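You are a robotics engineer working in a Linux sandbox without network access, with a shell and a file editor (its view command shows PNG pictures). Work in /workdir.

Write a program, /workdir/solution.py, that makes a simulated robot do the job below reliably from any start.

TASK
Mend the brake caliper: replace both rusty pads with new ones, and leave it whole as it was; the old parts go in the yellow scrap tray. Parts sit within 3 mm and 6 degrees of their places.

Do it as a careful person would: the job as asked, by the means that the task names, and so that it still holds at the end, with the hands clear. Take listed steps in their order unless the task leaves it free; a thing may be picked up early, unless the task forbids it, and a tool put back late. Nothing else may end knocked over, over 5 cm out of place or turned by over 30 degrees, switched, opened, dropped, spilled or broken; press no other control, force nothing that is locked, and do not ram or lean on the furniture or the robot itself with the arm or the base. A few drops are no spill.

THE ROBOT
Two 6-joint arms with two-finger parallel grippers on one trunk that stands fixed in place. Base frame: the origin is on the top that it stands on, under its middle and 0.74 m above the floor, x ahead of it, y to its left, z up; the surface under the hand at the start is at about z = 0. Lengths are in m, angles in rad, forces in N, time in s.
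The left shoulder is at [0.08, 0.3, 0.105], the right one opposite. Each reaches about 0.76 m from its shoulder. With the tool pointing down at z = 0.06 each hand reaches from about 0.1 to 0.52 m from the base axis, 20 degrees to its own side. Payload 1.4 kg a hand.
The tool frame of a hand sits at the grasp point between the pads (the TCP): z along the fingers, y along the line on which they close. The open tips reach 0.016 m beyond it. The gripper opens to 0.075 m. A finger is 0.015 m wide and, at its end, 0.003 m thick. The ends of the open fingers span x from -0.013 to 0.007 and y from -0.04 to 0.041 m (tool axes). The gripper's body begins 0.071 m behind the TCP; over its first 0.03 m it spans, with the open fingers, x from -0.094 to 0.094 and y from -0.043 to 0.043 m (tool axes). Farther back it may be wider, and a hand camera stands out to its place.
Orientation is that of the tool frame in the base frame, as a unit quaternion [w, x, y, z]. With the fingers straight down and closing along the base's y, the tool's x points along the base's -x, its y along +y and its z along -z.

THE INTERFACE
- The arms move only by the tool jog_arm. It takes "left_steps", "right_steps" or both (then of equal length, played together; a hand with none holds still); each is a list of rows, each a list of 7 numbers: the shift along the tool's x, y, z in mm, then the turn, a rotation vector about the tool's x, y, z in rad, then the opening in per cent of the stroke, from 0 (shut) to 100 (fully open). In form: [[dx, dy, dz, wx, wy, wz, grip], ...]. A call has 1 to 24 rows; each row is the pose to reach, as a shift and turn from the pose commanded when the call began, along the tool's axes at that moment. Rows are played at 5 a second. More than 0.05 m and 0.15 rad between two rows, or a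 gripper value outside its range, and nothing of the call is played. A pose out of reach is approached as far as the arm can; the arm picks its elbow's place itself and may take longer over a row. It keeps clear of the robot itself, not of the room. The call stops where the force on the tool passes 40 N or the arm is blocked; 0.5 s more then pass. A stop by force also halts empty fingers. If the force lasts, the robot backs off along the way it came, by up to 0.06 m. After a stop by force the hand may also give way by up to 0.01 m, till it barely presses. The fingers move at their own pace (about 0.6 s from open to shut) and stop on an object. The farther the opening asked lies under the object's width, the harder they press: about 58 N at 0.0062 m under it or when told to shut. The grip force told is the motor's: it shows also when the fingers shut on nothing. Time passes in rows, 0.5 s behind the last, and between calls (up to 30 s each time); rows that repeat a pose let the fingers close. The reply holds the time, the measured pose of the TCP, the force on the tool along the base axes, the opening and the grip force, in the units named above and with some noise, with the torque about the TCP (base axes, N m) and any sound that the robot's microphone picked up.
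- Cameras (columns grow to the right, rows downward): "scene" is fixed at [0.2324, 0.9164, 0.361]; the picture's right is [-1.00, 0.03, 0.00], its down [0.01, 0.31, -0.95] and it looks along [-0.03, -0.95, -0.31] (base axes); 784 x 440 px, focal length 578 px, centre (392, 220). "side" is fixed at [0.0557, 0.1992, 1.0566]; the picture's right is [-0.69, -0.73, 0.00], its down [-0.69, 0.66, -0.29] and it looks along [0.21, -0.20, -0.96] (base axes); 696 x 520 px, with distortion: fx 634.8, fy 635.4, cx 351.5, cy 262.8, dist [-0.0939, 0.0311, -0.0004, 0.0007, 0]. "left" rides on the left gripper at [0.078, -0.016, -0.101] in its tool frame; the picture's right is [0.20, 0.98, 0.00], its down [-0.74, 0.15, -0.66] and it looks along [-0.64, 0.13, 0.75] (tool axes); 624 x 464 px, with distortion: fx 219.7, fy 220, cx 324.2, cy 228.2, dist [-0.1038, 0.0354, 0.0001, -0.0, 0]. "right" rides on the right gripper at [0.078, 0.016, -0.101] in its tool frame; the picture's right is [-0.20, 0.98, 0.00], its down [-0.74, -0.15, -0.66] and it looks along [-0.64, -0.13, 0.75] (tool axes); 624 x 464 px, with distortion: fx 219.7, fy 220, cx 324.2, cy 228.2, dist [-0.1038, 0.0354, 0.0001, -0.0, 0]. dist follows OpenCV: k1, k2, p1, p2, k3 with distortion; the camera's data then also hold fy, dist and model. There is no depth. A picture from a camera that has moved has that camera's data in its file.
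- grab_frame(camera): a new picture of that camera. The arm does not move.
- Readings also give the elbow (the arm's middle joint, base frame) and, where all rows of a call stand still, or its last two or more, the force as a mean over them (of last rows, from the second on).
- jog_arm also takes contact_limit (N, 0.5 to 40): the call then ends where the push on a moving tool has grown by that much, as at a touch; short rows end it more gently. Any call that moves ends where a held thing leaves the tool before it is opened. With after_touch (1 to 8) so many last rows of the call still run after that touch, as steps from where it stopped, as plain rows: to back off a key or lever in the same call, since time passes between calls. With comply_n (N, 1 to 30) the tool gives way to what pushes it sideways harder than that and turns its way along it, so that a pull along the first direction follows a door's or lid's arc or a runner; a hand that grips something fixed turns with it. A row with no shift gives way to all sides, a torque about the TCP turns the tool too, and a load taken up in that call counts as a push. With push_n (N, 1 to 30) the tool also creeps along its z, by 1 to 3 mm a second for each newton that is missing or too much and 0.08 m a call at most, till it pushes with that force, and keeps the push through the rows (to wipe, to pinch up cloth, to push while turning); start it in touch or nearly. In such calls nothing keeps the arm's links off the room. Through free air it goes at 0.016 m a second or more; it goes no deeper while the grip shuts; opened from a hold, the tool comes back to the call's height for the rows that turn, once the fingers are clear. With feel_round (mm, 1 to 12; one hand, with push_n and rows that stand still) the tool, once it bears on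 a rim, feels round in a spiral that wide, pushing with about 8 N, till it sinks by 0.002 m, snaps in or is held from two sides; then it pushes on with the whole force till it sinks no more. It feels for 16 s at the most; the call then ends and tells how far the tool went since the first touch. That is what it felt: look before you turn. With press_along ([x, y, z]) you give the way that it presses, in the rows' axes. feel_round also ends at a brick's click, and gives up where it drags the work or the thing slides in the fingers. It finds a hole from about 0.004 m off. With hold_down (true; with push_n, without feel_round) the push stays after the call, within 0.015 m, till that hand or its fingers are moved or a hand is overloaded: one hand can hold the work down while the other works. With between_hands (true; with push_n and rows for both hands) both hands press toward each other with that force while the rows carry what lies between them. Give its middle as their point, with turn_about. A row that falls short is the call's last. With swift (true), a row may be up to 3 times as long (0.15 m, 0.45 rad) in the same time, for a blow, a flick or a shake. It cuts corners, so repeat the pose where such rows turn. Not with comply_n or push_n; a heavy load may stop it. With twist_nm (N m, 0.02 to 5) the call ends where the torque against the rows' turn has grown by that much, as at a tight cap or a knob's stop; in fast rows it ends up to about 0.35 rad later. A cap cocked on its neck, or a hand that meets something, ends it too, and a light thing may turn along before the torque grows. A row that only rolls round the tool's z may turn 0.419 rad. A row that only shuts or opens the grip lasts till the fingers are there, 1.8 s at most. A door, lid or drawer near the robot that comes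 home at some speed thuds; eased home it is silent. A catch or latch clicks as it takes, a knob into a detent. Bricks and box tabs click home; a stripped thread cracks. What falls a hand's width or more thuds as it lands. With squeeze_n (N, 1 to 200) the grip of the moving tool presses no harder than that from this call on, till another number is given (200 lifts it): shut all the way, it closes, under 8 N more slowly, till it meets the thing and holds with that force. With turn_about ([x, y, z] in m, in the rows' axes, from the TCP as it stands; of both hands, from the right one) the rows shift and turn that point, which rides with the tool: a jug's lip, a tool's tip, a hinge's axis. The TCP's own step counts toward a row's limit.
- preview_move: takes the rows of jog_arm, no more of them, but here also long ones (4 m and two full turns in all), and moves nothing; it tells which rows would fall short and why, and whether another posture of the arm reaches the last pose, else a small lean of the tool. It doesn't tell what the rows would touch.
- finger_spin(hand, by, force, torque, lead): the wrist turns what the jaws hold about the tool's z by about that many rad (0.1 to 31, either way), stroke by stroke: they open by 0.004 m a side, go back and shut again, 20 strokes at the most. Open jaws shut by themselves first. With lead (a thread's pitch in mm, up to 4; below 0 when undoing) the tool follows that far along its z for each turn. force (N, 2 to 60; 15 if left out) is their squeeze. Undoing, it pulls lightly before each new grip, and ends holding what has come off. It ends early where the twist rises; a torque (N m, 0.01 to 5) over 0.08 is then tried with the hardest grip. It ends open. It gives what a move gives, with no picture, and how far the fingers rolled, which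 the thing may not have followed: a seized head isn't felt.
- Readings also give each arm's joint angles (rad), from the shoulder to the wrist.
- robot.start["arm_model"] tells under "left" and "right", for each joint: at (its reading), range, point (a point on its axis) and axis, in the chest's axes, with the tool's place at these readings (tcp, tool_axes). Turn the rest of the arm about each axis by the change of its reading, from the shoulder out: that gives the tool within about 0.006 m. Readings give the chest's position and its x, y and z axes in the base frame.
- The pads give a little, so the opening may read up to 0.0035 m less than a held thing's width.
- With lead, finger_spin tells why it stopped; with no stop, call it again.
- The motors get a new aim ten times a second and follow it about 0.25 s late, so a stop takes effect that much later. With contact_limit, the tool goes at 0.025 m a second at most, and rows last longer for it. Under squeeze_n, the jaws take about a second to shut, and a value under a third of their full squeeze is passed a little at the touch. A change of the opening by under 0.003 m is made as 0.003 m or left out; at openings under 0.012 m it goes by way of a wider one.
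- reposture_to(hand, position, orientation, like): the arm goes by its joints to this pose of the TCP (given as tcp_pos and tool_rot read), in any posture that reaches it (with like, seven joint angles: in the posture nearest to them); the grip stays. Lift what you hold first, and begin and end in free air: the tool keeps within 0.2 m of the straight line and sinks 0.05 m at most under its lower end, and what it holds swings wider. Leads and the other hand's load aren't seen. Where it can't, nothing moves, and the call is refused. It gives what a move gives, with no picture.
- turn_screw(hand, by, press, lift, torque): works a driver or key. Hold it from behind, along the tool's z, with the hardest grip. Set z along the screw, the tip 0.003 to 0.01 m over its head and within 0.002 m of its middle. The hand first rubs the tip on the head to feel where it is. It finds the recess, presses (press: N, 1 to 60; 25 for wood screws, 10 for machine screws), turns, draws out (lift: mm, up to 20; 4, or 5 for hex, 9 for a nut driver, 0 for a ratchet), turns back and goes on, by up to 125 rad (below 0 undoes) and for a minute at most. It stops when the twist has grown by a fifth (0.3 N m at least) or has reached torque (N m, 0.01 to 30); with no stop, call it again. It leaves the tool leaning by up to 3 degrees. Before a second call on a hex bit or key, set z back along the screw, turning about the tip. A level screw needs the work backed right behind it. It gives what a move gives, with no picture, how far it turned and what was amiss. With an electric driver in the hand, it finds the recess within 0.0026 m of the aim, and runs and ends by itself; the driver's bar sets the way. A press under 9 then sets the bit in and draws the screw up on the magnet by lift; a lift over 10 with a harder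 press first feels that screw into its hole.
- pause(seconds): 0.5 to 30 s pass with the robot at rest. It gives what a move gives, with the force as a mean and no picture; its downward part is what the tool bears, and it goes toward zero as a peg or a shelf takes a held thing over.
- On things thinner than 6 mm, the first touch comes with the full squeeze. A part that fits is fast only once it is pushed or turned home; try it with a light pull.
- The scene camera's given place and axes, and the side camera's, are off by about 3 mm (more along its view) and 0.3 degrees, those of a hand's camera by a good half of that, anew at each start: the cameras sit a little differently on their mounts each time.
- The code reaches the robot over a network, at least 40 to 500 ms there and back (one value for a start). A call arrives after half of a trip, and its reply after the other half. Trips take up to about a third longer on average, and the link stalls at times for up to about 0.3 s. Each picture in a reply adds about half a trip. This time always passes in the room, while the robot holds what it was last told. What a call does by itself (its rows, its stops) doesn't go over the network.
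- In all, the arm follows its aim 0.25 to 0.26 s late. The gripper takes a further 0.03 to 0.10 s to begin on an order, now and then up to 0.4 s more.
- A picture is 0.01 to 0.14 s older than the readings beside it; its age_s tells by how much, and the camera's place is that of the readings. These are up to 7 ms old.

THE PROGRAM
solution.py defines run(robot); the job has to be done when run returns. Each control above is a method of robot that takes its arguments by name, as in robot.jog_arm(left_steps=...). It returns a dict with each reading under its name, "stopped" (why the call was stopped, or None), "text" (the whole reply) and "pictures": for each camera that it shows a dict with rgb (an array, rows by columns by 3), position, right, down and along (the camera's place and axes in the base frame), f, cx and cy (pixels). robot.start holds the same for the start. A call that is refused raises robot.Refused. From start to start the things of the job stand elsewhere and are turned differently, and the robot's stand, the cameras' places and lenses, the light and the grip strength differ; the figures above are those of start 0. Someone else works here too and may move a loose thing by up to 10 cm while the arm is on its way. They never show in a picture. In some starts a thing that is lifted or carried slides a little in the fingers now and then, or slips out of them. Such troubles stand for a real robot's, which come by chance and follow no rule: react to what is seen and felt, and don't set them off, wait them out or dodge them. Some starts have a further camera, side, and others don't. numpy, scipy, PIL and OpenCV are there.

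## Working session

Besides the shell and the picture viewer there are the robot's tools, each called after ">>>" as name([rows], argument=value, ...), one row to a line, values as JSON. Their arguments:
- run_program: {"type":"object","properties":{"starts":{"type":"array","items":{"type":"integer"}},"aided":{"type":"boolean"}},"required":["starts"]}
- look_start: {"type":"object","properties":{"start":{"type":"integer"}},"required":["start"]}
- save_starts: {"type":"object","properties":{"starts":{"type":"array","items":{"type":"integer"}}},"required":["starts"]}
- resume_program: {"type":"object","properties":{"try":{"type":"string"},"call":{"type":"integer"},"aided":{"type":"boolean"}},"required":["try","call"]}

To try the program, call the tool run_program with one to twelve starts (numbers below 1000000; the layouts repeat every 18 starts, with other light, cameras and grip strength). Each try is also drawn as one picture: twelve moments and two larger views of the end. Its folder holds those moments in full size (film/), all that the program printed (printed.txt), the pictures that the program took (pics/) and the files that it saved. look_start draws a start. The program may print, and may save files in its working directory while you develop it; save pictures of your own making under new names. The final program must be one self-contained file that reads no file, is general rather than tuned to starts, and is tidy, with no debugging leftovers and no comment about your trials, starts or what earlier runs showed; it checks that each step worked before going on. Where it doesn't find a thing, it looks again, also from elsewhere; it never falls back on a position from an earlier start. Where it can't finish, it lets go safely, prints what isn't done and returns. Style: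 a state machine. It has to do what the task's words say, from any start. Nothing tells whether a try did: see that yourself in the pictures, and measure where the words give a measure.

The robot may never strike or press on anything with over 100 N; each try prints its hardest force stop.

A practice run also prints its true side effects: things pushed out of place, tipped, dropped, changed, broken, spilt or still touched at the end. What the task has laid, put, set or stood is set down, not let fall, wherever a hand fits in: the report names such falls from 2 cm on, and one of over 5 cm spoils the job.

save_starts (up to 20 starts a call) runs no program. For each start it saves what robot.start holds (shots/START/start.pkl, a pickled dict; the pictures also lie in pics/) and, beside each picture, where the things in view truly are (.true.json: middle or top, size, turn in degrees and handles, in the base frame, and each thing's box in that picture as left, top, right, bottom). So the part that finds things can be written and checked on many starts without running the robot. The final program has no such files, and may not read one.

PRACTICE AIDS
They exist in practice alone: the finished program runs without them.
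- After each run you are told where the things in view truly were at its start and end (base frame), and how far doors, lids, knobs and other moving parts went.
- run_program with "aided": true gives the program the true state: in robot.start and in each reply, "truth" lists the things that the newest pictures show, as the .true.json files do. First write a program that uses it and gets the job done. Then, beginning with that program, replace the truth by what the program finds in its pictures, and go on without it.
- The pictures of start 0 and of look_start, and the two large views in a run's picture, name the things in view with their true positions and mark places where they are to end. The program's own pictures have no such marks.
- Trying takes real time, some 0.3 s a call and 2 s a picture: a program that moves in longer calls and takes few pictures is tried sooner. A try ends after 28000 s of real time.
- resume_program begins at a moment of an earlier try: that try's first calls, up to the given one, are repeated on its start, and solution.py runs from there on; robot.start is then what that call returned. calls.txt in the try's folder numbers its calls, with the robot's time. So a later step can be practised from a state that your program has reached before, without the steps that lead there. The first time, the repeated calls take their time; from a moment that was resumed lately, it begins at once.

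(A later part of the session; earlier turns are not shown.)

>>> run_program(starts=[300,301,302,303,304,305,306,307,308,309,310,311])

```text
start 300: the program ran to its end; ended at 706 s after 552 calls; force stops 0; side effects: none; picture: runs/042_start300/film.png
truly, at the start (base frame, m): new blue pad middle [0.296, -0.149, 0.043], turned -90.0 degrees; new blue pad middle [0.366, -0.149, 0.043], turned -90.0 degrees; pad spring middle [0.31, 0.05, 0.087], turned -90.0 degrees; pad pin middle [0.302, 0.074, 0.087], turned -90.0 degrees; pad pin middle [0.302, 0.026, 0.087], turned -90.0 degrees; rusty pad middle [0.296, 0.05, 0.063], turned -90.0 degrees; rusty pad middle [0.324, 0.05, 0.063], turned 90.0 degrees; scrap top [0.27, 0.305, 0.004], turned -90.0 degrees; yellow scrap tray middle [0.27, 0.305, 0.014], turned -90.0 degrees; pad holder middle [0.331, -0.149, 0.013], turned -90.0 degrees; brake fluid bottle middle [0.63, -0.37, 0.088], turned -90.0 degrees; copper grease can middle [0.62, -0.47, 0.108], turned -105.0 degrees; leaflet middle [0.574, 0.051, 0.133], turned -92.0 degrees; brake pad box middle [0.62, 0.54, 0.038], turned -86.0 degrees
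truly, at the end (base frame, m): new blue pad middle [0.296, 0.05, 0.063], turned -90.0 degrees; new blue pad middle [0.324, 0.05, 0.063], turned 90.0 degrees; pad spring middle [0.311, 0.05, 0.087], turned -90.0 degrees; pad pin middle [0.302, 0.074, 0.087], turned -90.0 degrees; pad pin middle [0.302, 0.026, 0.087], turned -90.0 degrees; rusty pad middle [0.288, 0.252, 0.012], turned -12.0 degrees; rusty pad middle [0.288, 0.358, 0.012], turned -167.0 degrees; scrap top [0.27, 0.305, 0.004], turned -90.0 degrees; yellow scrap tray middle [0.27, 0.305, 0.014], turned -90.0 degrees; pad holder middle [0.331, -0.149, 0.013], turned -90.0 degrees; copper grease can middle [0.62, -0.47, 0.108], turned -105.0 degrees; brake pad box middle [0.62, 0.54, 0.038], turned -86.0 degrees
Trouble: the pin is not home.
Trouble: the pin is not home.
Both pads are replaced, and the caliper is whole again.

start 301: the program ran to its end; ended at 959 s after 788 calls; force stops 0; side effects: none; picture: runs/042_start301/film.png
truly, at the start (base frame, m): new blue pad middle [0.185, -0.102, 0.043], turned -67.0 degrees; new blue pad middle [0.249, -0.075, 0.043], turned -67.0 degrees; pad spring middle [0.36, 0.1, 0.087], turned -90.0 degrees; pad pin middle [0.352, 0.124, 0.087], turned -90.0 degrees; pad pin middle [0.352, 0.076, 0.087], turned -90.0 degrees; rusty pad middle [0.346, 0.1, 0.063], turned -90.0 degrees; rusty pad middle [0.374, 0.1, 0.063], turned 90.0 degrees; scrap top [0.32, 0.355, 0.004], turned -90.0 degrees; yellow scrap tray middle [0.32, 0.355, 0.014], turned -90.0 degrees; leaflet middle [0.572, 0.194, 0.133], turned -96.0 degrees; brake fluid bottle middle [0.68, -0.32, 0.088], turned -90.0 degrees; copper grease can middle [0.67,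 -0.42, 0.108], turned -105.0 degrees; pad holder middle [0.217, -0.089, 0.013], turned -67.0 degrees; brake pad box middle [0.67, 0.59, 0.038], turned -86.0 degrees; engine oil bottle middle [0.67, -0.65, 0.112], turned -82.0 degrees
truly, at the end (base frame, m): new blue pad middle [0.346, 0.1, 0.063], turned -90.0 degrees; new blue pad middle [0.375, 0.099, 0.063], turned 90.0 degrees; pad spring middle [0.36, 0.1, 0.087], turned -90.0 degrees; pad pin middle [0.352, 0.124, 0.087], turned -90.0 degrees; pad pin middle [0.352, 0.076, 0.087], turned -90.0 degrees; rusty pad middle [0.299, 0.312, 0.012], turned 4.0 degrees; rusty pad middle [0.316, 0.398, 0.012], turned 179.0 degrees; scrap top [0.32, 0.355, 0.004], turned -90.0 degrees; yellow scrap tray middle [0.32, 0.355, 0.014], turned -90.0 degrees; pad holder middle [0.217, -0.089, 0.013], turned -67.0 degrees
Trouble: the pin is not home.
Trouble: the pin is not home.
Trouble: the pin is not home.
Trouble: the pin is not home.
Trouble: the pin is not home.
Trouble: the pin is not home.
Trouble: the left hand was stopped: stopped in row 1 (left hand): the arm was blocked; the commanded pose is now the measured one.
Trouble: the left hand was stopped: stopped in row 1 (left hand): the arm was blocked; the commanded pose is now the measured one.
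Both pads are replaced, and the caliper is whole again.

start 302: the program ran to its end; ended at 746 s after 488 calls; force stops 0; side effects: none; picture: runs/042_start302/film.png
truly, at the start (base frame, m): new blue pad middle [0.313, -0.182, 0.043], turned -80.0 degrees; new blue pad middle [0.382, -0.169, 0.043], turned -80.0 degrees; pad spring middle [0.36, 0.05, 0.087], turned -90.0 degrees; pad pin middle [0.352, 0.074, 0.087], turned -90.0 degrees; pad pin middle [0.352, 0.026, 0.087], turned -90.0 degrees; rusty pad middle [0.346, 0.05, 0.063], turned -90.0 degrees; rusty pad middle [0.374, 0.05, 0.063], turned 90.0 degrees; scrap top [0.32, 0.305, 0.004], turned -90.0 degrees; yellow scrap tray middle [0.32, 0.305, 0.014], turned -90.0 degrees; pad holder middle [0.348, -0.175, 0.013], turned -80.0 degrees; leaflet middle [0.579, 0.148, 0.133], turned -89.0 degrees; brake fluid bottle middle [0.68, -0.37, 0.088], turned -90.0 degrees; copper grease can middle [0.67, -0.47, 0.108], turned -105.0 degrees; brake pad box middle [0.67, 0.54, 0.038], turned -86.0 degrees
truly, at the end (base frame, m): new blue pad middle [0.346, 0.051, 0.063], turned -90.0 degrees; new blue pad middle [0.374, 0.05, 0.063], turned 90.0 degrees; pad spring middle [0.362, 0.051, 0.087], turned -90.0 degrees; pad pin middle [0.352, 0.074, 0.087], turned -90.0 degrees; pad pin middle [0.352, 0.026, 0.087], turned -90.0 degrees; rusty pad middle [0.319, 0.26, 0.012], turned 4.0 degrees; rusty pad middle [0.338, 0.352, 0.012], turned 176.0 degrees; scrap top [0.32, 0.305, 0.004], turned -90.0 degrees; yellow scrap tray middle [0.32, 0.305, 0.014], turned -90.0 degrees; pad holder middle [0.347, -0.175, 0.013], turned -80.0 degrees
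Both pads are replaced, and the caliper is whole again.

start 303: the program ran to its end; ended at 952 s after 875 calls; force stops 0; side effects: none; picture: runs/042_start303/film.png
truly, at the start (base frame, m): new blue pad middle [0.28, -0.091, 0.043], turned -115.0 degrees; new blue pad middle [0.344, -0.121, 0.043], turned -115.0 degrees; pad spring middle [0.36, 0.15, 0.087], turned -90.0 degrees; pad pin middle [0.352, 0.174, 0.087], turned -90.0 degrees; pad pin middle [0.352, 0.126, 0.087], turned -90.0 degrees; rusty pad middle [0.346, 0.15, 0.063], turned -90.0 degrees; rusty pad middle [0.374, 0.15, 0.063], turned 90.0 degrees; scrap top [0.32, 0.405, 0.004], turned -90.0 degrees; yellow scrap tray middle [0.32, 0.405, 0.014], turned -90.0 degrees; leaflet middle [0.559, 0.136, 0.133], turned -78.0 degrees; pad holder middle [0.312, -0.106, 0.013], turned -115.0 degrees; copper grease can middle [0.67, -0.37, 0.108], turned -105.0 degrees; brake fluid bottle middle [0.68, -0.27, 0.088], turned -90.0 degrees; engine oil bottle middle [0.67, -0.6, 0.112], turned -82.0 degrees; brake pad box middle [0.67, 0.64, 0.038], turned -86.0 degrees
truly, at the end (base frame, m): new blue pad middle [0.346, 0.151, 0.063], turned -90.0 degrees; new blue pad middle [0.374, 0.151, 0.063], turned 90.0 degrees; pad spring middle [0.36, 0.15, 0.087], turned -90.0 degrees; pad pin middle [0.352, 0.174, 0.087], turned -90.0 degrees; pad pin middle [0.352, 0.126, 0.087], turned -90.0 degrees; rusty pad middle [0.322, 0.359, 0.012], turned 16.0 degrees; rusty pad middle [0.341, 0.455, 0.012], turned 175.0 degrees; scrap top [0.32, 0.405, 0.004], turned -90.0 degrees; yellow scrap tray middle [0.32, 0.405, 0.014], turned -90.0 degrees; pad holder middle [0.311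, -0.107, 0.013], turned -116.0 degrees
Trouble: the pin is not home.
Trouble: the left hand was stopped: stopped in row 1 (left hand): the arm was blocked; the commanded pose is now the measured one.
Trouble: the left hand was stopped: stopped in row 1 (left hand): the arm was blocked; the commanded pose is now the measured one.
Trouble: the left hand was stopped: stopped in row 1 (left hand): the arm was blocked; the commanded pose is now the measured one.
Trouble: the pin is not home.
Trouble: the left hand was stopped: stopped in row 1 (left hand): the arm was blocked; the commanded pose is now the measured one.
Trouble: the left hand was stopped: stopped in row 1 (left hand): the arm was blocked; the commanded pose is now the measured one.
Trouble: the left hand was stopped: stopped in row 1 (left hand): the arm was blocked; the commanded pose is now the measured one.
Trouble: the left hand was stopped: stopped in row 1 (left hand): the arm was blocked; the commanded pose is now the measured one.
Trouble: the left hand was stopped: stopped in row 1 (left hand): the arm was blocked; the commanded pose is now the measured one.
Trouble: the left hand was stopped: stopped in row 1 (left hand): the arm was blocked; the commanded pose is now the measured one.
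Trouble: the left hand was stopped: stopped in row 1 (left hand): the arm was blocked; the commanded pose is now the measured one.
Trouble: the left hand was stopped: stopped in row 1 (left hand): the arm was blocked; the commanded pose is now the measured one.
Trouble: the left hand was stopped: stopped in row 1 (left hand): the arm was blocked; the commanded pose is now the measured one.
Not done, as these are not in their places: pin.

start 304: the program ran to its end; ended at 1060 s after 724 calls; force stops 0; side effects: bp pin0 on the floor; picture: runs/042_start304/film.png
truly, at the start (base frame, m): new blue pad middle [0.351, -0.086, 0.043], turned -78.0 degrees; new blue pad middle [0.419, -0.071, 0.043], turned -78.0 degrees; pad spring middle [0.36, 0.15, 0.087], turned -90.0 degrees; pad pin middle [0.352, 0.174, 0.087], turned -90.0 degrees; pad pin middle [0.352, 0.126, 0.087], turned -90.0 degrees; rusty pad middle [0.346, 0.15, 0.063], turned -90.0 degrees; rusty pad middle [0.374, 0.15, 0.063], turned 90.0 degrees; scrap top [0.32, 0.405, 0.004], turned -90.0 degrees; yellow scrap tray middle [0.32, 0.405, 0.014], turned -90.0 degrees; leaflet middle [0.581, 0.305, 0.133], turned -83.0 degrees; pad holder middle [0.385, -0.078, 0.013], turned -78.0 degrees; copper grease can middle [0.67, -0.37, 0.108], turned -105.0 degrees; brake fluid bottle middle [0.68, -0.27, 0.088], turned -90.0 degrees; engine oil bottle middle [0.67, -0.6, 0.112], turned -82.0 degrees; brake pad box middle [0.67, 0.64, 0.038], turned -86.0 degrees
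truly, at the end (base frame, m): new blue pad middle [0.346, 0.149, 0.063], turned -90.0 degrees; new blue pad middle [0.374, 0.15, 0.063], turned 90.0 degrees; pad spring middle [0.361, 0.149, 0.087], turned -89.0 degrees; pad pin middle [-0.718, 0.575, -0.735], turned -150.0 degrees; pad pin middle [0.352, 0.126, 0.087], turned -90.0 degrees; rusty pad middle [0.341, 0.359, 0.012], turned 19.0 degrees; rusty pad middle [0.34, 0.451, 0.012], turned 175.0 degrees; scrap top [0.32, 0.405, 0.004], turned -90.0 degrees
Trouble: the pin is not home.
Trouble: the caliper is not where it was.
Trouble: the pin is not in the fingers as it was.
Trouble: the caliper is not where it was.
Trouble: the caliper is not where it was.
Trouble: the caliper is not where it was.
Trouble: the caliper is not where it was.
Trouble: the caliper is not where it was.
Trouble: the caliper is not where it was.
Trouble: the caliper is not where it was.
Trouble: the caliper is not where it was.
Trouble: the caliper is not where it was.
Trouble: the caliper is not where it was.
Trouble: the caliper is not where it was.
Trouble: the caliper is not where it was.
Trouble: the caliper is not where it was.
Trouble: the caliper is not where it was.
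Trouble: the caliper is not where it was.
Trouble: the left hand does not get where it is to go.
Trouble: the caliper is not where it was.
Trouble: the left hand does not get where it is to go.
Trouble: the left hand does not get where it is to go.
Trouble: the left hand does not get where it is to go.
Trouble: the left hand does not get where it is to go.
Trouble: the left hand does not get where it is to go.
Trouble: the left hand does not get where it is to go.
Trouble: the left hand does not get where it is to go.
Trouble: the left hand does not get where it is to go.
Trouble: the left hand does not get where it is to go.
Trouble: the left hand does not get where it is to go.
Not done, as these are not in their places: pin.

start 305: the program ran to its end; ended at 793 s after 494 calls; force stops 0; side effects: none; picture: runs/042_start305/film.png
truly, at the start (base frame, m): new blue pad middle [0.268, -0.216, 0.043], turned -64.0 degrees; new blue pad middle [0.332, -0.186, 0.043], turned -64.0 degrees; pad spring middle [0.31, 0.0, 0.087], turned -90.0 degrees; pad pin middle [0.302, 0.024, 0.087], turned -90.0 degrees; pad pin middle [0.302, -0.024, 0.087], turned -90.0 degrees; rusty pad middle [0.296, 0.0, 0.063], turned -90.0 degrees; rusty pad middle [0.324, 0.0, 0.063], turned 90.0 degrees; scrap top [0.27, 0.255, 0.004], turned -90.0 degrees; yellow scrap tray middle [0.27, 0.255, 0.014], turned -90.0 degrees; pad holder middle [0.3, -0.201, 0.013], turned -64.0 degrees; brake fluid bottle middle [0.63, -0.42, 0.088], turned -90.0 degrees; brake pad box middle [0.62, 0.49, 0.038], turned -86.0 degrees; copper grease can middle [0.62, -0.52, 0.108], turned -105.0 degrees; leaflet middle [0.549, 0.014, 0.133], turned -100.0 degrees
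truly, at the end (base frame, m): new blue pad middle [0.296, 0.001, 0.063], turned -90.0 degrees; new blue pad middle [0.324, 0.001, 0.063], turned 90.0 degrees; pad spring middle [0.31, 0.0, 0.087], turned -90.0 degrees; pad pin middle [0.302, 0.024, 0.087], turned -90.0 degrees; pad pin middle [0.302, -0.024, 0.087], turned -90.0 degrees; rusty pad middle [0.283, 0.212, 0.012], turned -12.0 degrees; rusty pad middle [0.283, 0.309, 0.012], turned -170.0 degrees; scrap top [0.27, 0.255, 0.004], turned -90.0 degrees; yellow scrap tray middle [0.27, 0.255, 0.014], turned -90.0 degrees; pad holder middle [0.3, -0.201, 0.013], turned -65.0 degrees; copper grease can middle [0.62, -0.52, 0.108], turned -105.0 degrees; brake fluid bottle middle [0.63, -0.42, 0.088], turned -90.0 degrees; brake pad box middle [0.62, 0.49, 0.038], turned -86.0 degrees
Both pads are replaced, and the caliper is whole again.

start 306: the program ran to its end; ended at 578 s after 468 calls; force stops 0; side effects: none; picture: runs/042_start306/film.png
truly, at the start (base frame, m): new blue pad middle [0.15, -0.057, 0.043], turned -126.0 degrees; new blue pad middle [0.207, -0.098, 0.043], turned -126.0 degrees; pad spring middle [0.31, 0.05, 0.087], turned -90.0 degrees; pad pin middle [0.302, 0.074, 0.087], turned -90.0 degrees; pad pin middle [0.302, 0.026, 0.087], turned -90.0 degrees; rusty pad middle [0.296, 0.05, 0.063], turned -90.0 degrees; rusty pad middle [0.324, 0.05, 0.063], turned 90.0 degrees; scrap top [0.27, 0.305, 0.004], turned -90.0 degrees; yellow scrap tray middle [0.27, 0.305, 0.014], turned -90.0 degrees; brake fluid bottle middle [0.63, -0.37, 0.088], turned -90.0 degrees; copper grease can middle [0.62, -0.47, 0.108], turned -105.0 degrees; leaflet middle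 [0.531, 0.02, 0.133], turned -105.0 degrees; pad holder middle [0.178, -0.078, 0.013], turned -126.0 degrees; brake pad box middle [0.62, 0.54, 0.038], turned -86.0 degrees
truly, at the end (base frame, m): new blue pad middle [0.296, 0.049, 0.063], turned -90.0 degrees; new blue pad middle [0.324, 0.05, 0.063], turned 90.0 degrees; pad spring middle [0.31, 0.049, 0.087], turned -89.0 degrees; pad pin middle [0.302, 0.074, 0.087], turned -90.0 degrees; pad pin middle [0.302, 0.026, 0.087], turned -90.0 degrees; rusty pad middle [0.286, 0.253, 0.012], turned -11.0 degrees; rusty pad middle [0.285, 0.357, 0.012], turned -169.0 degrees; scrap top [0.27, 0.305, 0.004], turned -90.0 degrees; yellow scrap tray middle [0.27, 0.305, 0.014], turned -90.0 degrees; copper grease can middle [0.62, -0.47, 0.108], turned -105.0 degrees; brake pad box middle [0.62, 0.54, 0.038], turned -86.0 degrees; pad holder middle [0.178, -0.078, 0.013], turned -126.0 degrees
Both pads are replaced, and the caliper is whole again.

start 307: the program ran to its end; ended at 859 s after 543 calls; force stops 0; side effects: none; picture: runs/042_start307/film.png
truly, at the start (base frame, m): new blue pad middle [0.206, -0.105, 0.043], turned -90.0 degrees; new blue pad middle [0.276, -0.105, 0.043], turned -90.0 degrees; pad spring middle [0.36, 0.1, 0.087], turned -90.0 degrees; pad pin middle [0.352, 0.124, 0.087], turned -90.0 degrees; pad pin middle [0.352, 0.076, 0.087], turned -90.0 degrees; rusty pad middle [0.346, 0.1, 0.063], turned -90.0 degrees; rusty pad middle [0.374, 0.1, 0.063], turned 90.0 degrees; scrap top [0.32, 0.355, 0.004], turned -90.0 degrees; yellow scrap tray middle [0.32, 0.355, 0.014], turned -90.0 degrees; leaflet middle [0.55, 0.222, 0.133], turned -92.0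 degrees; pad holder middle [0.241, -0.105, 0.013], turned -90.0 degrees; brake fluid bottle middle [0.68, -0.32, 0.088], turned -90.0 degrees; copper grease can middle [0.67, -0.42, 0.108], turned -105.0 degrees; brake pad box middle [0.67, 0.59, 0.038], turned -86.0 degrees; engine oil bottle middle [0.67, -0.65, 0.112], turned -82.0 degrees
truly, at the end (base frame, m): new blue pad middle [0.346, 0.101, 0.063], turned -90.0 degrees; new blue pad middle [0.374, 0.1, 0.063], turned 90.0 degrees; pad spring middle [0.361, 0.101, 0.087], turned -90.0 degrees; pad pin middle [0.352, 0.124, 0.087], turned -90.0 degrees; pad pin middle [0.352, 0.076, 0.087], turned -90.0 degrees; rusty pad middle [0.337, 0.313, 0.012], turned 4.0 degrees; rusty pad middle [0.298, 0.402, 0.012], turned 175.0 degrees; scrap top [0.32, 0.355, 0.004], turned -90.0 degrees; yellow scrap tray middle [0.32, 0.355, 0.014], turned -90.0 degrees; pad holder middle [0.24, -0.105, 0.013], turned -90.0 degrees; leaflet middle [0.55, 0.222, 0.133], turned -92.0 degrees
Trouble: something slipped out of the right hand.
Both pads are replaced, and the caliper is whole again.

start 308: the program ran to its end; ended at 725 s after 589 calls; force stops 0; side effects: none; picture: runs/042_start308/film.png
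truly, at the start (base frame, m): new blue pad middle [0.358, -0.265, 0.043], turned -84.0 degrees; new blue pad middle [0.428, -0.258, 0.043], turned -84.0 degrees; pad spring middle [0.36, -0.05, 0.087], turned -90.0 degrees; pad pin middle [0.352, -0.026, 0.087], turned -90.0 degrees; pad pin middle [0.352, -0.074, 0.087], turned -90.0 degrees; rusty pad middle [0.346, -0.05, 0.063], turned -90.0 degrees; rusty pad middle [0.374, -0.05, 0.063], turned 90.0 degrees; scrap top [0.32, 0.205, 0.004], turned -90.0 degrees; pad holder middle [0.393, -0.261, 0.013], turned -84.0 degrees; yellow scrap tray middle [0.32, 0.205, 0.014], turned -90.0 degrees; leaflet middle [0.595, 0.104, 0.133], turned -86.0 degrees; brake pad box middle [0.67, 0.44, 0.038], turned -86.0 degrees; brake fluid bottle middle [0.68, -0.47, 0.088], turned -90.0 degrees; copper grease can middle [0.67, -0.57, 0.108], turned -105.0 degrees
truly, at the end (base frame, m): new blue pad middle [0.346, -0.049, 0.063], turned -90.0 degrees; new blue pad middle [0.374, -0.05, 0.063], turned 90.0 degrees; pad spring middle [0.36, -0.05, 0.087], turned -91.0 degrees; pad pin middle [0.352, -0.026, 0.087], turned -90.0 degrees; pad pin middle [0.352, -0.074, 0.087], turned -90.0 degrees; rusty pad middle [0.333, 0.16, 0.012], turned 3.0 degrees; rusty pad middle [0.318, 0.252, 0.012], turned 162.0 degrees; scrap top [0.32, 0.205, 0.004], turned -90.0 degrees; pad holder middle [0.393, -0.261, 0.013], turned -84.0 degrees; yellow scrap tray middle [0.32, 0.205, 0.014], turned -90.0 degrees; copper grease can middle [0.67, -0.57, 0.108], turned -105.0 degrees
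Trouble: the pin is not home.
Trouble: the pin is not home.
Both pads are replaced, and the caliper is whole again.

start 309: the program ran to its end; ended at 637 s after 506 calls; force stops 0; side effects: none; picture: runs/042_start309/film.png
truly, at the start (base frame, m): new blue pad middle [0.33, -0.314, 0.043], turned -79.0 degrees; new blue pad middle [0.399, -0.3, 0.043], turned -79.0 degrees; pad spring middle [0.31, -0.05, 0.087], turned -90.0 degrees; pad pin middle [0.302, -0.026, 0.087], turned -90.0 degrees; pad pin middle [0.302, -0.074, 0.087], turned -90.0 degrees; rusty pad middle [0.296, -0.05, 0.063], turned -90.0 degrees; rusty pad middle [0.324, -0.05, 0.063], turned 90.0 degrees; scrap top [0.27, 0.205, 0.004], turned -90.0 degrees; pad holder middle [0.365, -0.307, 0.013], turned -79.0 degrees; yellow scrap tray middle [0.27, 0.205, 0.014], turned -90.0 degrees; brake pad box middle [0.62, 0.44, 0.038], turned -86.0 degrees; brake fluid bottle middle [0.63, -0.47, 0.088], turned -90.0 degrees; leaflet middle [0.528, 0.017, 0.133], turned -96.0 degrees; copper grease can middle [0.62, -0.57, 0.108], turned -105.0 degrees
truly, at the end (base frame, m): new blue pad middle [0.296, -0.05, 0.063], turned -90.0 degrees; new blue pad middle [0.324, -0.049, 0.063], turned 90.0 degrees; pad spring middle [0.309, -0.05, 0.087], turned -90.0 degrees; pad pin middle [0.302, -0.026, 0.087], turned -90.0 degrees; pad pin middle [0.302, -0.074, 0.087], turned -90.0 degrees; rusty pad middle [0.288, 0.161, 0.012], turned -10.0 degrees; rusty pad middle [0.271, 0.259, 0.012], turned 177.0 degrees; scrap top [0.27, 0.205, 0.004], turned -90.0 degrees; pad holder middle [0.364, -0.307, 0.013], turned -79.0 degrees; yellow scrap tray middle [0.27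, 0.205, 0.014], turned -90.0 degrees; copper grease can middle [0.62, -0.57, 0.108], turned -105.0 degrees; brake pad box middle [0.62, 0.44, 0.038], turned -86.0 degrees; brake fluid bottle middle [0.63, -0.47, 0.088], turned -90.0 degrees
Both pads are replaced, and the caliper is whole again.

start 310: the program ran to its end; ended at 609 s after 475 calls; force stops 0; side effects: none; picture: runs/042_start310/film.png
truly, at the start (base frame, m): new blue pad middle [0.301, -0.082, 0.043], turned -88.0 degrees; new blue pad middle [0.371, -0.08, 0.043], turned -88.0 degrees; pad spring middle [0.26, 0.1, 0.087], turned -90.0 degrees; pad pin middle [0.252, 0.124, 0.087], turned -90.0 degrees; pad pin middle [0.252, 0.076, 0.087], turned -90.0 degrees; rusty pad middle [0.246, 0.1, 0.063], turned -90.0 degrees; rusty pad middle [0.274, 0.1, 0.063], turned 90.0 degrees; scrap top [0.22, 0.355, 0.004], turned -90.0 degrees; yellow scrap tray middle [0.22, 0.355, 0.014], turned -90.0 degrees; leaflet middle [0.464, 0.237, 0.133], turned -83.0 degrees; brake fluid bottle middle [0.58, -0.32, 0.088], turned -90.0 degrees; copper grease can middle [0.57, -0.42, 0.108], turned -105.0 degrees; pad holder middle [0.336, -0.081, 0.013], turned -88.0 degrees; engine oil bottle middle [0.57, -0.65, 0.112], turned -82.0 degrees; brake pad box middle [0.57, 0.59, 0.038], turned -86.0 degrees
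truly, at the end (base frame, m): new blue pad middle [0.246, 0.1, 0.063], turned -90.0 degrees; new blue pad middle [0.274, 0.1, 0.063], turned 90.0 degrees; pad spring middle [0.26, 0.1, 0.087], turned -90.0 degrees; pad pin middle [0.252, 0.124, 0.087], turned -90.0 degrees; pad pin middle [0.252, 0.076, 0.087], turned -90.0 degrees; rusty pad middle [0.235, 0.329, 0.012], turned -7.0 degrees; rusty pad middle [0.236, 0.405, 0.014], turned -140.0 degrees; scrap top [0.22, 0.356, 0.004], turned -90.0 degrees; yellow scrap tray middle [0.22, 0.356, 0.014], turned -90.0 degrees; leaflet middle [0.464, 0.237, 0.133], turned -83.0 degrees; copper grease can middle [0.57, -0.42, 0.108], turned -105.0 degrees; brake pad box middle [0.57, 0.59, 0.038], turned -86.0 degrees; engine oil bottle middle [0.57, -0.65, 0.112], turned -82.0 degrees; brake fluid bottle middle [0.58, -0.32, 0.088], turned -90.0 degrees; idler gear middle [0.195, -0.915, 0.031], turned -86.0 degrees
Both pads are replaced, and the caliper is whole again.

start 311: the program ran to its end; ended at 802 s after 506 calls; force stops 0; side effects: none; picture: runs/042_start311/film.png
truly, at the start (base frame, m): new blue pad middle [0.293, -0.136, 0.043], turned -93.0 degrees; new blue pad middle [0.363, -0.14, 0.043], turned -93.0 degrees; pad spring middle [0.36, 0.1, 0.087], turned -90.0 degrees; pad pin middle [0.352, 0.124, 0.087], turned -90.0 degrees; pad pin middle [0.352, 0.076, 0.087], turned -90.0 degrees; rusty pad middle [0.346, 0.1, 0.063], turned -90.0 degrees; rusty pad middle [0.374, 0.1, 0.063], turned 90.0 degrees; scrap top [0.32, 0.355, 0.004], turned -90.0 degrees; yellow scrap tray middle [0.32, 0.355, 0.014], turned -90.0 degrees; pad holder middle [0.328, -0.138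, 0.013], turned -93.0 degrees; leaflet middle [0.572, 0.16, 0.133], turned -73.0 degrees; brake fluid bottle middle [0.68, -0.32, 0.088], turned -90.0 degrees; copper grease can middle [0.67, -0.42, 0.108], turned -105.0 degrees; brake pad box middle [0.67, 0.59, 0.038], turned -86.0 degrees; engine oil bottle middle [0.67, -0.65, 0.112], turned -82.0 degrees
truly, at the end (base frame, m): new blue pad middle [0.345, 0.101, 0.063], turned -90.0 degrees; new blue pad middle [0.374, 0.101, 0.063], turned 90.0 degrees; pad spring middle [0.36, 0.101, 0.087], turned -90.0 degrees; pad pin middle [0.352, 0.124, 0.087], turned -90.0 degrees; pad pin middle [0.352, 0.076, 0.087], turned -90.0 degrees; rusty pad middle [0.319, 0.31, 0.012], turned 5.0 degrees; rusty pad middle [0.318, 0.4, 0.012], turned 178.0 degrees; scrap top [0.32, 0.355, 0.004], turned -90.0 degrees; yellow scrap tray middle [0.32, 0.355, 0.014], turned -90.0 degrees; pad holder middle [0.328, -0.138, 0.013], turned -94.0 degrees
Both pads are replaced, and the caliper is whole again.
```

```bash
cd /workdir; for s in 300 301 303 304 308; do echo "=== $s"; awk '/^== check_home/{f=1} f' runs/042_start$s/out.txt | grep -v '^  slide' | cut -c1-150 | head -34; done
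```

```text
=== 300
== check_home pin -1 547.8
  #74 n156 caliper q0.76 n564 l0.75 [-0.2 0.1 -0.2 -0.0 0.1 0.5] 
   guess ajar False q0.52 n103 l0.86 [300.  32.  88.] [-0. -0.  1.]
   guess ajar False q0.36 n96 l0.71 [298.  31.  87.] [-0. -0.  1.]
   guess ajar False q0.28 n85 l0.55 [293.  31.  88.] [-0. -0.  1.]
   guess ajar False q0.26 n85 l0.36 [287.  31.  88.] [-0. -0.  1.]
   guess ajar False q0.20 n89 l0.30 [285.  31.  88.] [-0. -0.  1.]
   guess ajar False q0.17 n73 l0.28 [281.  31.  88.] [-0.01 -0.    1.  ]
   guess ajar False q0.24 n93 l0.29 [276.  31.  88.] [-0. -0.  1.]
   guess ajar False q0.19 n82 l0.31 [274.  31.  88.] [-0. -0.  1.]
   guess ajar False q0.08 n44 l0.25 [269.  31.  88.] [-0. -0.  1.]
   guess ajar False q0.05 n38 l0.21 [264.  31.  88.] [-0. -0.  1.]
   guess ajar False q0.05 n43 l0.22 [260.  31.  88.] [-0. -0.  1.]
   guess ajar False q0.04 n32 l0.19 [256.  31.  88.] [-0. -0.  1.]
   guess ajar False q0.04 n29 l0.17 [252.  31.  88.] [-0. -0.  1.]
   guess ajar False q0.05 n24 l0.08 [248.  31.  86.] [ 0.05 -0.    1.  ]
   guess ajar False q0.05 n15 l0.07 [244.  31.  86.] [ 0.05 -0.    1.  ]
   guess ajar False q0.05 n14 l0.08 [240.  30.  86.] [ 0.05 -0.    1.  ]
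   guess ajar False q0.04 n13 l0.07 [236.  30.  86.] [ 0.05 -0.    1.  ]
   guess ajar False q0.03 n11 l0.07 [232.  30.  86.] [ 0.05 -0.    1.  ]
   guess ajar False q0.04 n14 l0.08 [228.  30.  85.] [ 0.05 -0.    1.  ]
   guess ajar False q0.04 n14 l0.05 [224.  30.  85.] [ 0.05 -0.    1.  ]
   guess ajar False q0.03 n11 l0.08 [220.  30.  85.] [ 0.05 -0.    1.  ]
TROUBLE the pin is not home []
== regroup pin -1 552.4
== look_for pin -1 555.6
  #75 n157 caliper q0.76 n885 l0.79 [1.7 0.9 -0.2 0.1 -0.1 0.3] 
  #75 n158 holder q0.81 n403 l0.08 [-0.9 -0.3 -0.3 0.1 0.0 -0.1] 
discover pin [(0.95, array([285., -20.,   7.]), -40), (0.89, array([284., -23.,   7.]), -30), (0.74, array([320., 235.,   6.]), 20)]
   guess ajar False q0.69 n141 l0.62 [301.  32.  88.] [-0. -0.  1.]
   guess ajar False q0.58 n122 l0.64 [299.  32.  88.] [-0.01 -0.    1.  ]
   guess ajar False q0.41 n105 l0.47 [294.  31.  88.] [-0. -0.  1.]
   guess ajar False q0.35 n88 l0.33 [289.  31.  88.] [-0. -0.  1.]
   guess ajar False q0.36 n97 l0.18 [285.  31.  88.] [-0. -0.  1.]
=== 301
== check_home pin -1 549.4
  #76 n150 caliper q0.77 n506 l0.81 [-0.2 0.5 0.1 0.0 0.1 0.1] 
   guess ajar False q0.50 n101 l0.82 [352.  73.  88.] [-0. -0.  1.]
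   guess ajar False q0.27 n73 l0.69 [348.  73.  88.] [-0. -0.  1.]
   guess ajar False q0.25 n73 l0.57 [345.  73.  88.] [-0. -0.  1.]
   guess ajar False q0.21 n70 l0.41 [340.  73.  88.] [-0. -0.  1.]
   guess ajar False q0.17 n68 l0.28 [336.  74.  88.] [-0. -0.  1.]
   guess ajar False q0.14 n63 l0.28 [332.  74.  88.] [-0. -0.  1.]
   guess ajar False q0.25 n82 l0.25 [326.  74.  88.] [-0. -0.  1.]
   guess ajar False q0.19 n67 l0.26 [325.  74.  88.] [-0. -0.  1.]
   guess ajar False q0.05 n37 l0.19 [321.  74.  88.] [-0. -0.  1.]
   guess ajar False q0.03 n32 l0.18 [316.  74.  88.] [-0. -0.  1.]
   guess ajar False q0.04 n35 l0.13 [312.  74.  88.] [-0. -0.  1.]
   guess ajar False q0.03 n27 l0.13 [308.  74.  88.] [-0. -0.  1.]
   guess ajar False q0.02 n22 l0.08 [304.  74.  88.] [-0. -0.  1.]
   guess ajar False q0.06 n26 l0.05 [300.  74.  86.] [ 0.05 -0.    1.  ]
   guess ajar False q0.06 n18 l0.01 [297.  74.  86.] [ 0.05 -0.    1.  ]
   guess ajar False q0.05 n15 l0.03 [292.  75.  86.] [ 0.05 -0.    1.  ]
   guess ajar False q0.06 n18 l0.03 [288.  75.  86.] [ 0.05 -0.    1.  ]
   guess ajar False q0.05 n16 l0.02 [284.  75.  85.] [ 0.05 -0.    1.  ]
   guess ajar False q0.05 n15 l0.01 [280.  75.  85.] [ 0.05 -0.    1.  ]
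   guess ajar False q0.05 n18 l0.03 [276.  75.  85.] [ 0.05 -0.    1.  ]
   guess ajar False q0.05 n16 l0.01 [272.  75.  85.] [ 0.05 -0.    1.  ]
TROUBLE the pin is not home []
== regroup pin -1 553.9
== look_for pin -1 557.0
  #77 n151 caliper q0.83 n877 l0.89 [1.0 1.0 0.1 0.1 -0.1 0.3] 
  #77 n152 holder q0.95 n349 l0.75 [0.7 -1.1 0.6 -0.1 0.0 0.1] 
discover pin [(0.81, array([379., 276.,   7.]), -30), (0.8, array([367., 264.,   7.]), -20), (0.77, array([382., 327.,   7.]), 10)]
   guess ajar False q0.64 n152 l0.68 [351.  73.  88.] [-0.  0.  1.]
   guess ajar False q0.62 n148 l0.70 [351.  73.  88.] [-0.01  0.    1.  ]
   guess ajar False q0.39 n119 l0.60 [345.  74.  88.] [-0.  0.  1.]
   guess ajar False q0.40 n124 l0.40 [340.  74.  88.] [-0.  0.  1.]
   guess ajar False q0.42 n133 l0.29 [336.  74.  88.] [-0.  0.  1.]
=== 303
== check_home pin -1 536.3
  #76 n150 caliper q0.77 n574 l0.82 [0.2 0.2 0.1 -0.0 0.0 0.2] 
   guess ajar False q0.52 n100 l0.79 [350. 135.  88.] [-0.01  0.    1.  ]
   guess ajar False q0.27 n74 l0.74 [348. 135.  88.] [-0.01  0.    1.  ]
   guess ajar False q0.25 n82 l0.52 [342. 135.  88.] [-0.01  0.    1.  ]
   guess ajar False q0.19 n77 l0.38 [338. 135.  88.] [-0.01  0.    1.  ]
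   guess ajar False q0.18 n85 l0.30 [336. 135.  88.] [-0.01  0.    1.  ]
   guess ajar False q0.17 n78 l0.26 [331. 135.  88.] [-0.01  0.    1.  ]
   guess ajar False q0.26 n100 l0.27 [325. 134.  88.] [-0.01  0.    1.  ]
   guess ajar False q0.21 n79 l0.28 [324. 134.  88.] [-0.  0.  1.]
   guess ajar False q0.07 n37 l0.19 [319. 134.  88.] [-0.  0.  1.]
   guess ajar False q0.04 n37 l0.20 [314. 134.  88.] [-0.  0.  1.]
   guess ajar False q0.05 n39 l0.14 [310. 134.  88.] [-0.01  0.    1.  ]
   guess ajar False q0.04 n33 l0.15 [306. 134.  88.] [-0.01  0.    1.  ]
   guess ajar False q0.03 n30 l0.09 [302. 134.  88.] [-0.01  0.    1.  ]
   guess ajar False q0.03 n15 l0.07 [298. 134.  87.] [0.05 0.   1.  ]
   guess ajar False q0.05 n13 l0.04 [295. 134.  86.] [0.05 0.   1.  ]
   guess ajar False q0.03 n8 l0.03 [290. 134.  86.] [0.05 0.   1.  ]
   guess ajar False q0.04 n11 l0.01 [286. 134.  86.] [0.05 0.   1.  ]
   guess ajar False q0.03 n8 l0.03 [282. 134.  86.] [0.05 0.   1.  ]
   guess ajar False q0.02 n8 l0.01 [278. 134.  86.] [0.05 0.   1.  ]
   guess ajar False q0.03 n11 l0.01 [274. 133.  85.] [0.05 0.   1.  ]
   guess ajar False q0.02 n8 l0.02 [270. 133.  85.] [0.05 0.   1.  ]
TROUBLE the pin is not home []
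== regroup pin -1 540.7
== look_for pin -1 543.8
  #77 n151 caliper q0.82 n899 l0.94 [1.3 0.6 0.1 -0.0 -0.1 0.4] 
  #77 n152 holder q0.93 n428 l0.84 [-2.9 -1.4 0.4 -0.0 0.0 -0.5] 
discover pin []
   guess ajar False q0.68 n160 l0.70 [351. 137.  88.] [-0.01  0.    1.  ]
   guess ajar False q0.71 n160 l0.66 [350. 136.  88.] [-0.01  0.    1.  ]
   guess ajar False q0.44 n128 l0.54 [344. 136.  88.] [-0.01  0.    1.  ]
   guess ajar False q0.40 n122 l0.35 [339. 136.  88.] [-0.  0.  1.]
   guess ajar False q0.46 n141 l0.19 [335. 136.  88.] [-0.01  0.    1.  ]
=== 304
== check_home pin -1 675.8
  #76 n144 caliper q0.79 n578 l0.82 [-0.2 -0.3 -0.1 -0.0 0.0 0.0] 
   guess ajar False q0.67 n137 l0.74 [346. 135.  87.] [-0.01 -0.    1.  ]
   guess ajar False q0.33 n97 l0.67 [344. 135.  87.] [-0.01 -0.    1.  ]
   guess ajar False q0.29 n101 l0.49 [338. 135.  87.] [-0.01 -0.    1.  ]
   guess ajar False q0.22 n91 l0.36 [333. 135.  87.] [-0.01 -0.    1.  ]
   guess ajar False q0.18 n86 l0.29 [330. 135.  87.] [-0.01 -0.    1.  ]
   guess ajar False q0.19 n91 l0.26 [326. 135.  88.] [-0.01 -0.    1.  ]
   guess ajar False q0.29 n114 l0.24 [321. 135.  88.] [-0.01 -0.    1.  ]
   guess ajar False q0.21 n88 l0.30 [319. 134.  88.] [-0. -0.  1.]
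   guess ajar False q0.10 n50 l0.19 [314. 134.  88.] [ 0. -0.  1.]
   guess ajar False q0.05 n44 l0.21 [310. 134.  88.] [-0. -0.  1.]
   guess ajar False q0.06 n47 l0.12 [306. 134.  88.] [-0.01 -0.    1.  ]
   guess ajar False q0.07 n42 l0.15 [302. 134.  88.] [-0.01 -0.    1.  ]
   guess ajar False q0.05 n32 l0.08 [298. 134.  88.] [-0.01 -0.    1.  ]
   guess ajar False q0.07 n28 l0.05 [294. 134.  86.] [ 0.04 -0.    1.  ]
   guess ajar False q0.08 n23 l0.03 [290. 134.  86.] [ 0.05 -0.    1.  ]
   guess ajar False q0.06 n19 l0.03 [286. 134.  86.] [ 0.05 -0.    1.  ]
   guess ajar False q0.06 n20 l0.02 [282. 134.  86.] [ 0.05 -0.    1.  ]
   guess ajar False q0.05 n19 l0.03 [278. 133.  86.] [ 0.05 -0.    1.  ]
   guess ajar False q0.05 n19 l0.04 [274. 133.  86.] [ 0.05 -0.    1.  ]
   guess ajar False q0.05 n18 l0.01 [270. 133.  85.] [ 0.05 -0.    1.  ]
   guess ajar False q0.05 n19 l0.01 [266. 133.  85.] [ 0.05 -0.    1.  ]
  #76 n145 pin q0.69 n139 l0.74 [0.1 0.1 -0.1 -0.0 0.1 0.1] 
released -0.1 []
== take pin 1 680.7
  #77 n146 caliper q0.79 n812 l0.81 [0.6 -0.1 1.1 -0.1 -0.2 0.1] 
  #77 n147 pin q0.66 n235 l0.66 [-0.6 -0.0 0.1 -0.0 0.0 0.2] 
  #78 n148 caliper q0.76 n664 l0.85 [-0.4 -1.0 0.1 -0.1 -0.0 -0.1] 
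  #78 n149 pin q0.61 n184 l0.73 [-0.0 -0.1 -0.2 -0.0 -0.1 0.1] 
grasp pin 13.3 [0.8 -0.1 -0.1 -0.1 -0.4 -0.1]
== press_pin pin 1 696.1
== check_home pin 1 732.0
  #79 n150 caliper q0.80 n790 l0.93 [-0.0 -0.3 -0.2 -0.0 -0.0 -0.1] 
=== 308
== check_home pin -1 570.4
  #82 n170 caliper q0.70 n421 l0.73 [0.9 1.0 1.1 -0.1 0.0 0.4] 
   guess ajar False q0.62 n119 l0.59 [343. -86.  88.] [-0.01 -0.    1.  ]
   guess ajar False q0.38 n84 l0.57 [340. -86.  88.] [-0.01 -0.    1.  ]
   guess ajar False q0.34 n96 l0.45 [335. -86.  88.] [-0.01 -0.    1.  ]
   guess ajar False q0.34 n93 l0.33 [330. -86.  88.] [-0.01 -0.    1.  ]
   guess ajar False q0.33 n102 l0.22 [326. -85.  88.] [-0. -0.  1.]
   guess ajar False q0.36 n103 l0.20 [324. -85.  88.] [-0. -0.  1.]
   guess ajar False q0.42 n112 l0.23 [317. -85.  88.] [-0. -0.  1.]
   guess ajar False q0.35 n102 l0.23 [315. -85.  88.] [-0. -0.  1.]
   guess ajar False q0.28 n86 l0.19 [311. -85.  88.] [-0. -0.  1.]
   guess ajar False q0.22 n69 l0.17 [307. -84.  88.] [-0. -0.  1.]
   guess ajar False q0.20 n75 l0.15 [303. -84.  88.] [-0. -0.  1.]
   guess ajar False q0.22 n74 l0.12 [299. -84.  88.] [-0. -0.  1.]
   guess ajar False q0.18 n60 l0.11 [295. -84.  88.] [-0. -0.  1.]
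   guess ajar False q0.16 n48 l0.09 [291. -84.  87.] [ 0.04 -0.    1.  ]
   guess ajar False q0.16 n50 l0.08 [286. -84.  87.] [ 0.04 -0.    1.  ]
   guess ajar False q0.15 n50 l0.05 [282. -83.  87.] [ 0.04 -0.    1.  ]
   guess ajar False q0.13 n44 l0.05 [279. -83.  86.] [ 0.04 -0.    1.  ]
   guess ajar False q0.13 n49 l0.06 [275. -83.  86.] [ 0.04 -0.    1.  ]
   guess ajar False q0.13 n50 l0.04 [271. -83.  86.] [ 0.04 -0.    1.  ]
   guess ajar False q0.11 n44 l0.04 [267. -83.  86.] [ 0.04 -0.    1.  ]
   guess ajar False q0.12 n48 l0.05 [263. -83.  86.] [ 0.04 -0.    1.  ]
  #82 n171 pin q0.60 n116 l0.58 [0.2 0.1 -0.0 -0.0 0.0 -0.1] 
released -0.16 []
== take pin 1 574.9
  #83 n172 caliper q0.78 n773 l0.82 [0.7 0.1 0.5 0.1 -0.1 -0.1] 
  #83 n173 pin q0.67 n227 l0.61 [-0.7 -0.2 -0.3 -0.0 -0.2 0.2] 
  #84 n174 caliper q0.77 n641 l0.80 [-1.1 -1.2 -0.4 0.0 0.0 -0.2] 
  #84 n175 pin q0.65 n192 l0.56 [-0.3 -0.4 0.2 -0.0 0.1 0.3] 
grasp pin 13.0 [0.8 -1.2 0.7 -0.2 -0.3 0.4]
== press_pin pin 1 588.4
== check_home pin 1 616.1
  #85 n176 caliper q0.78 n722 l0.83 [0.3 1.3 0.6 -0.1 0.1 0.2] 
```

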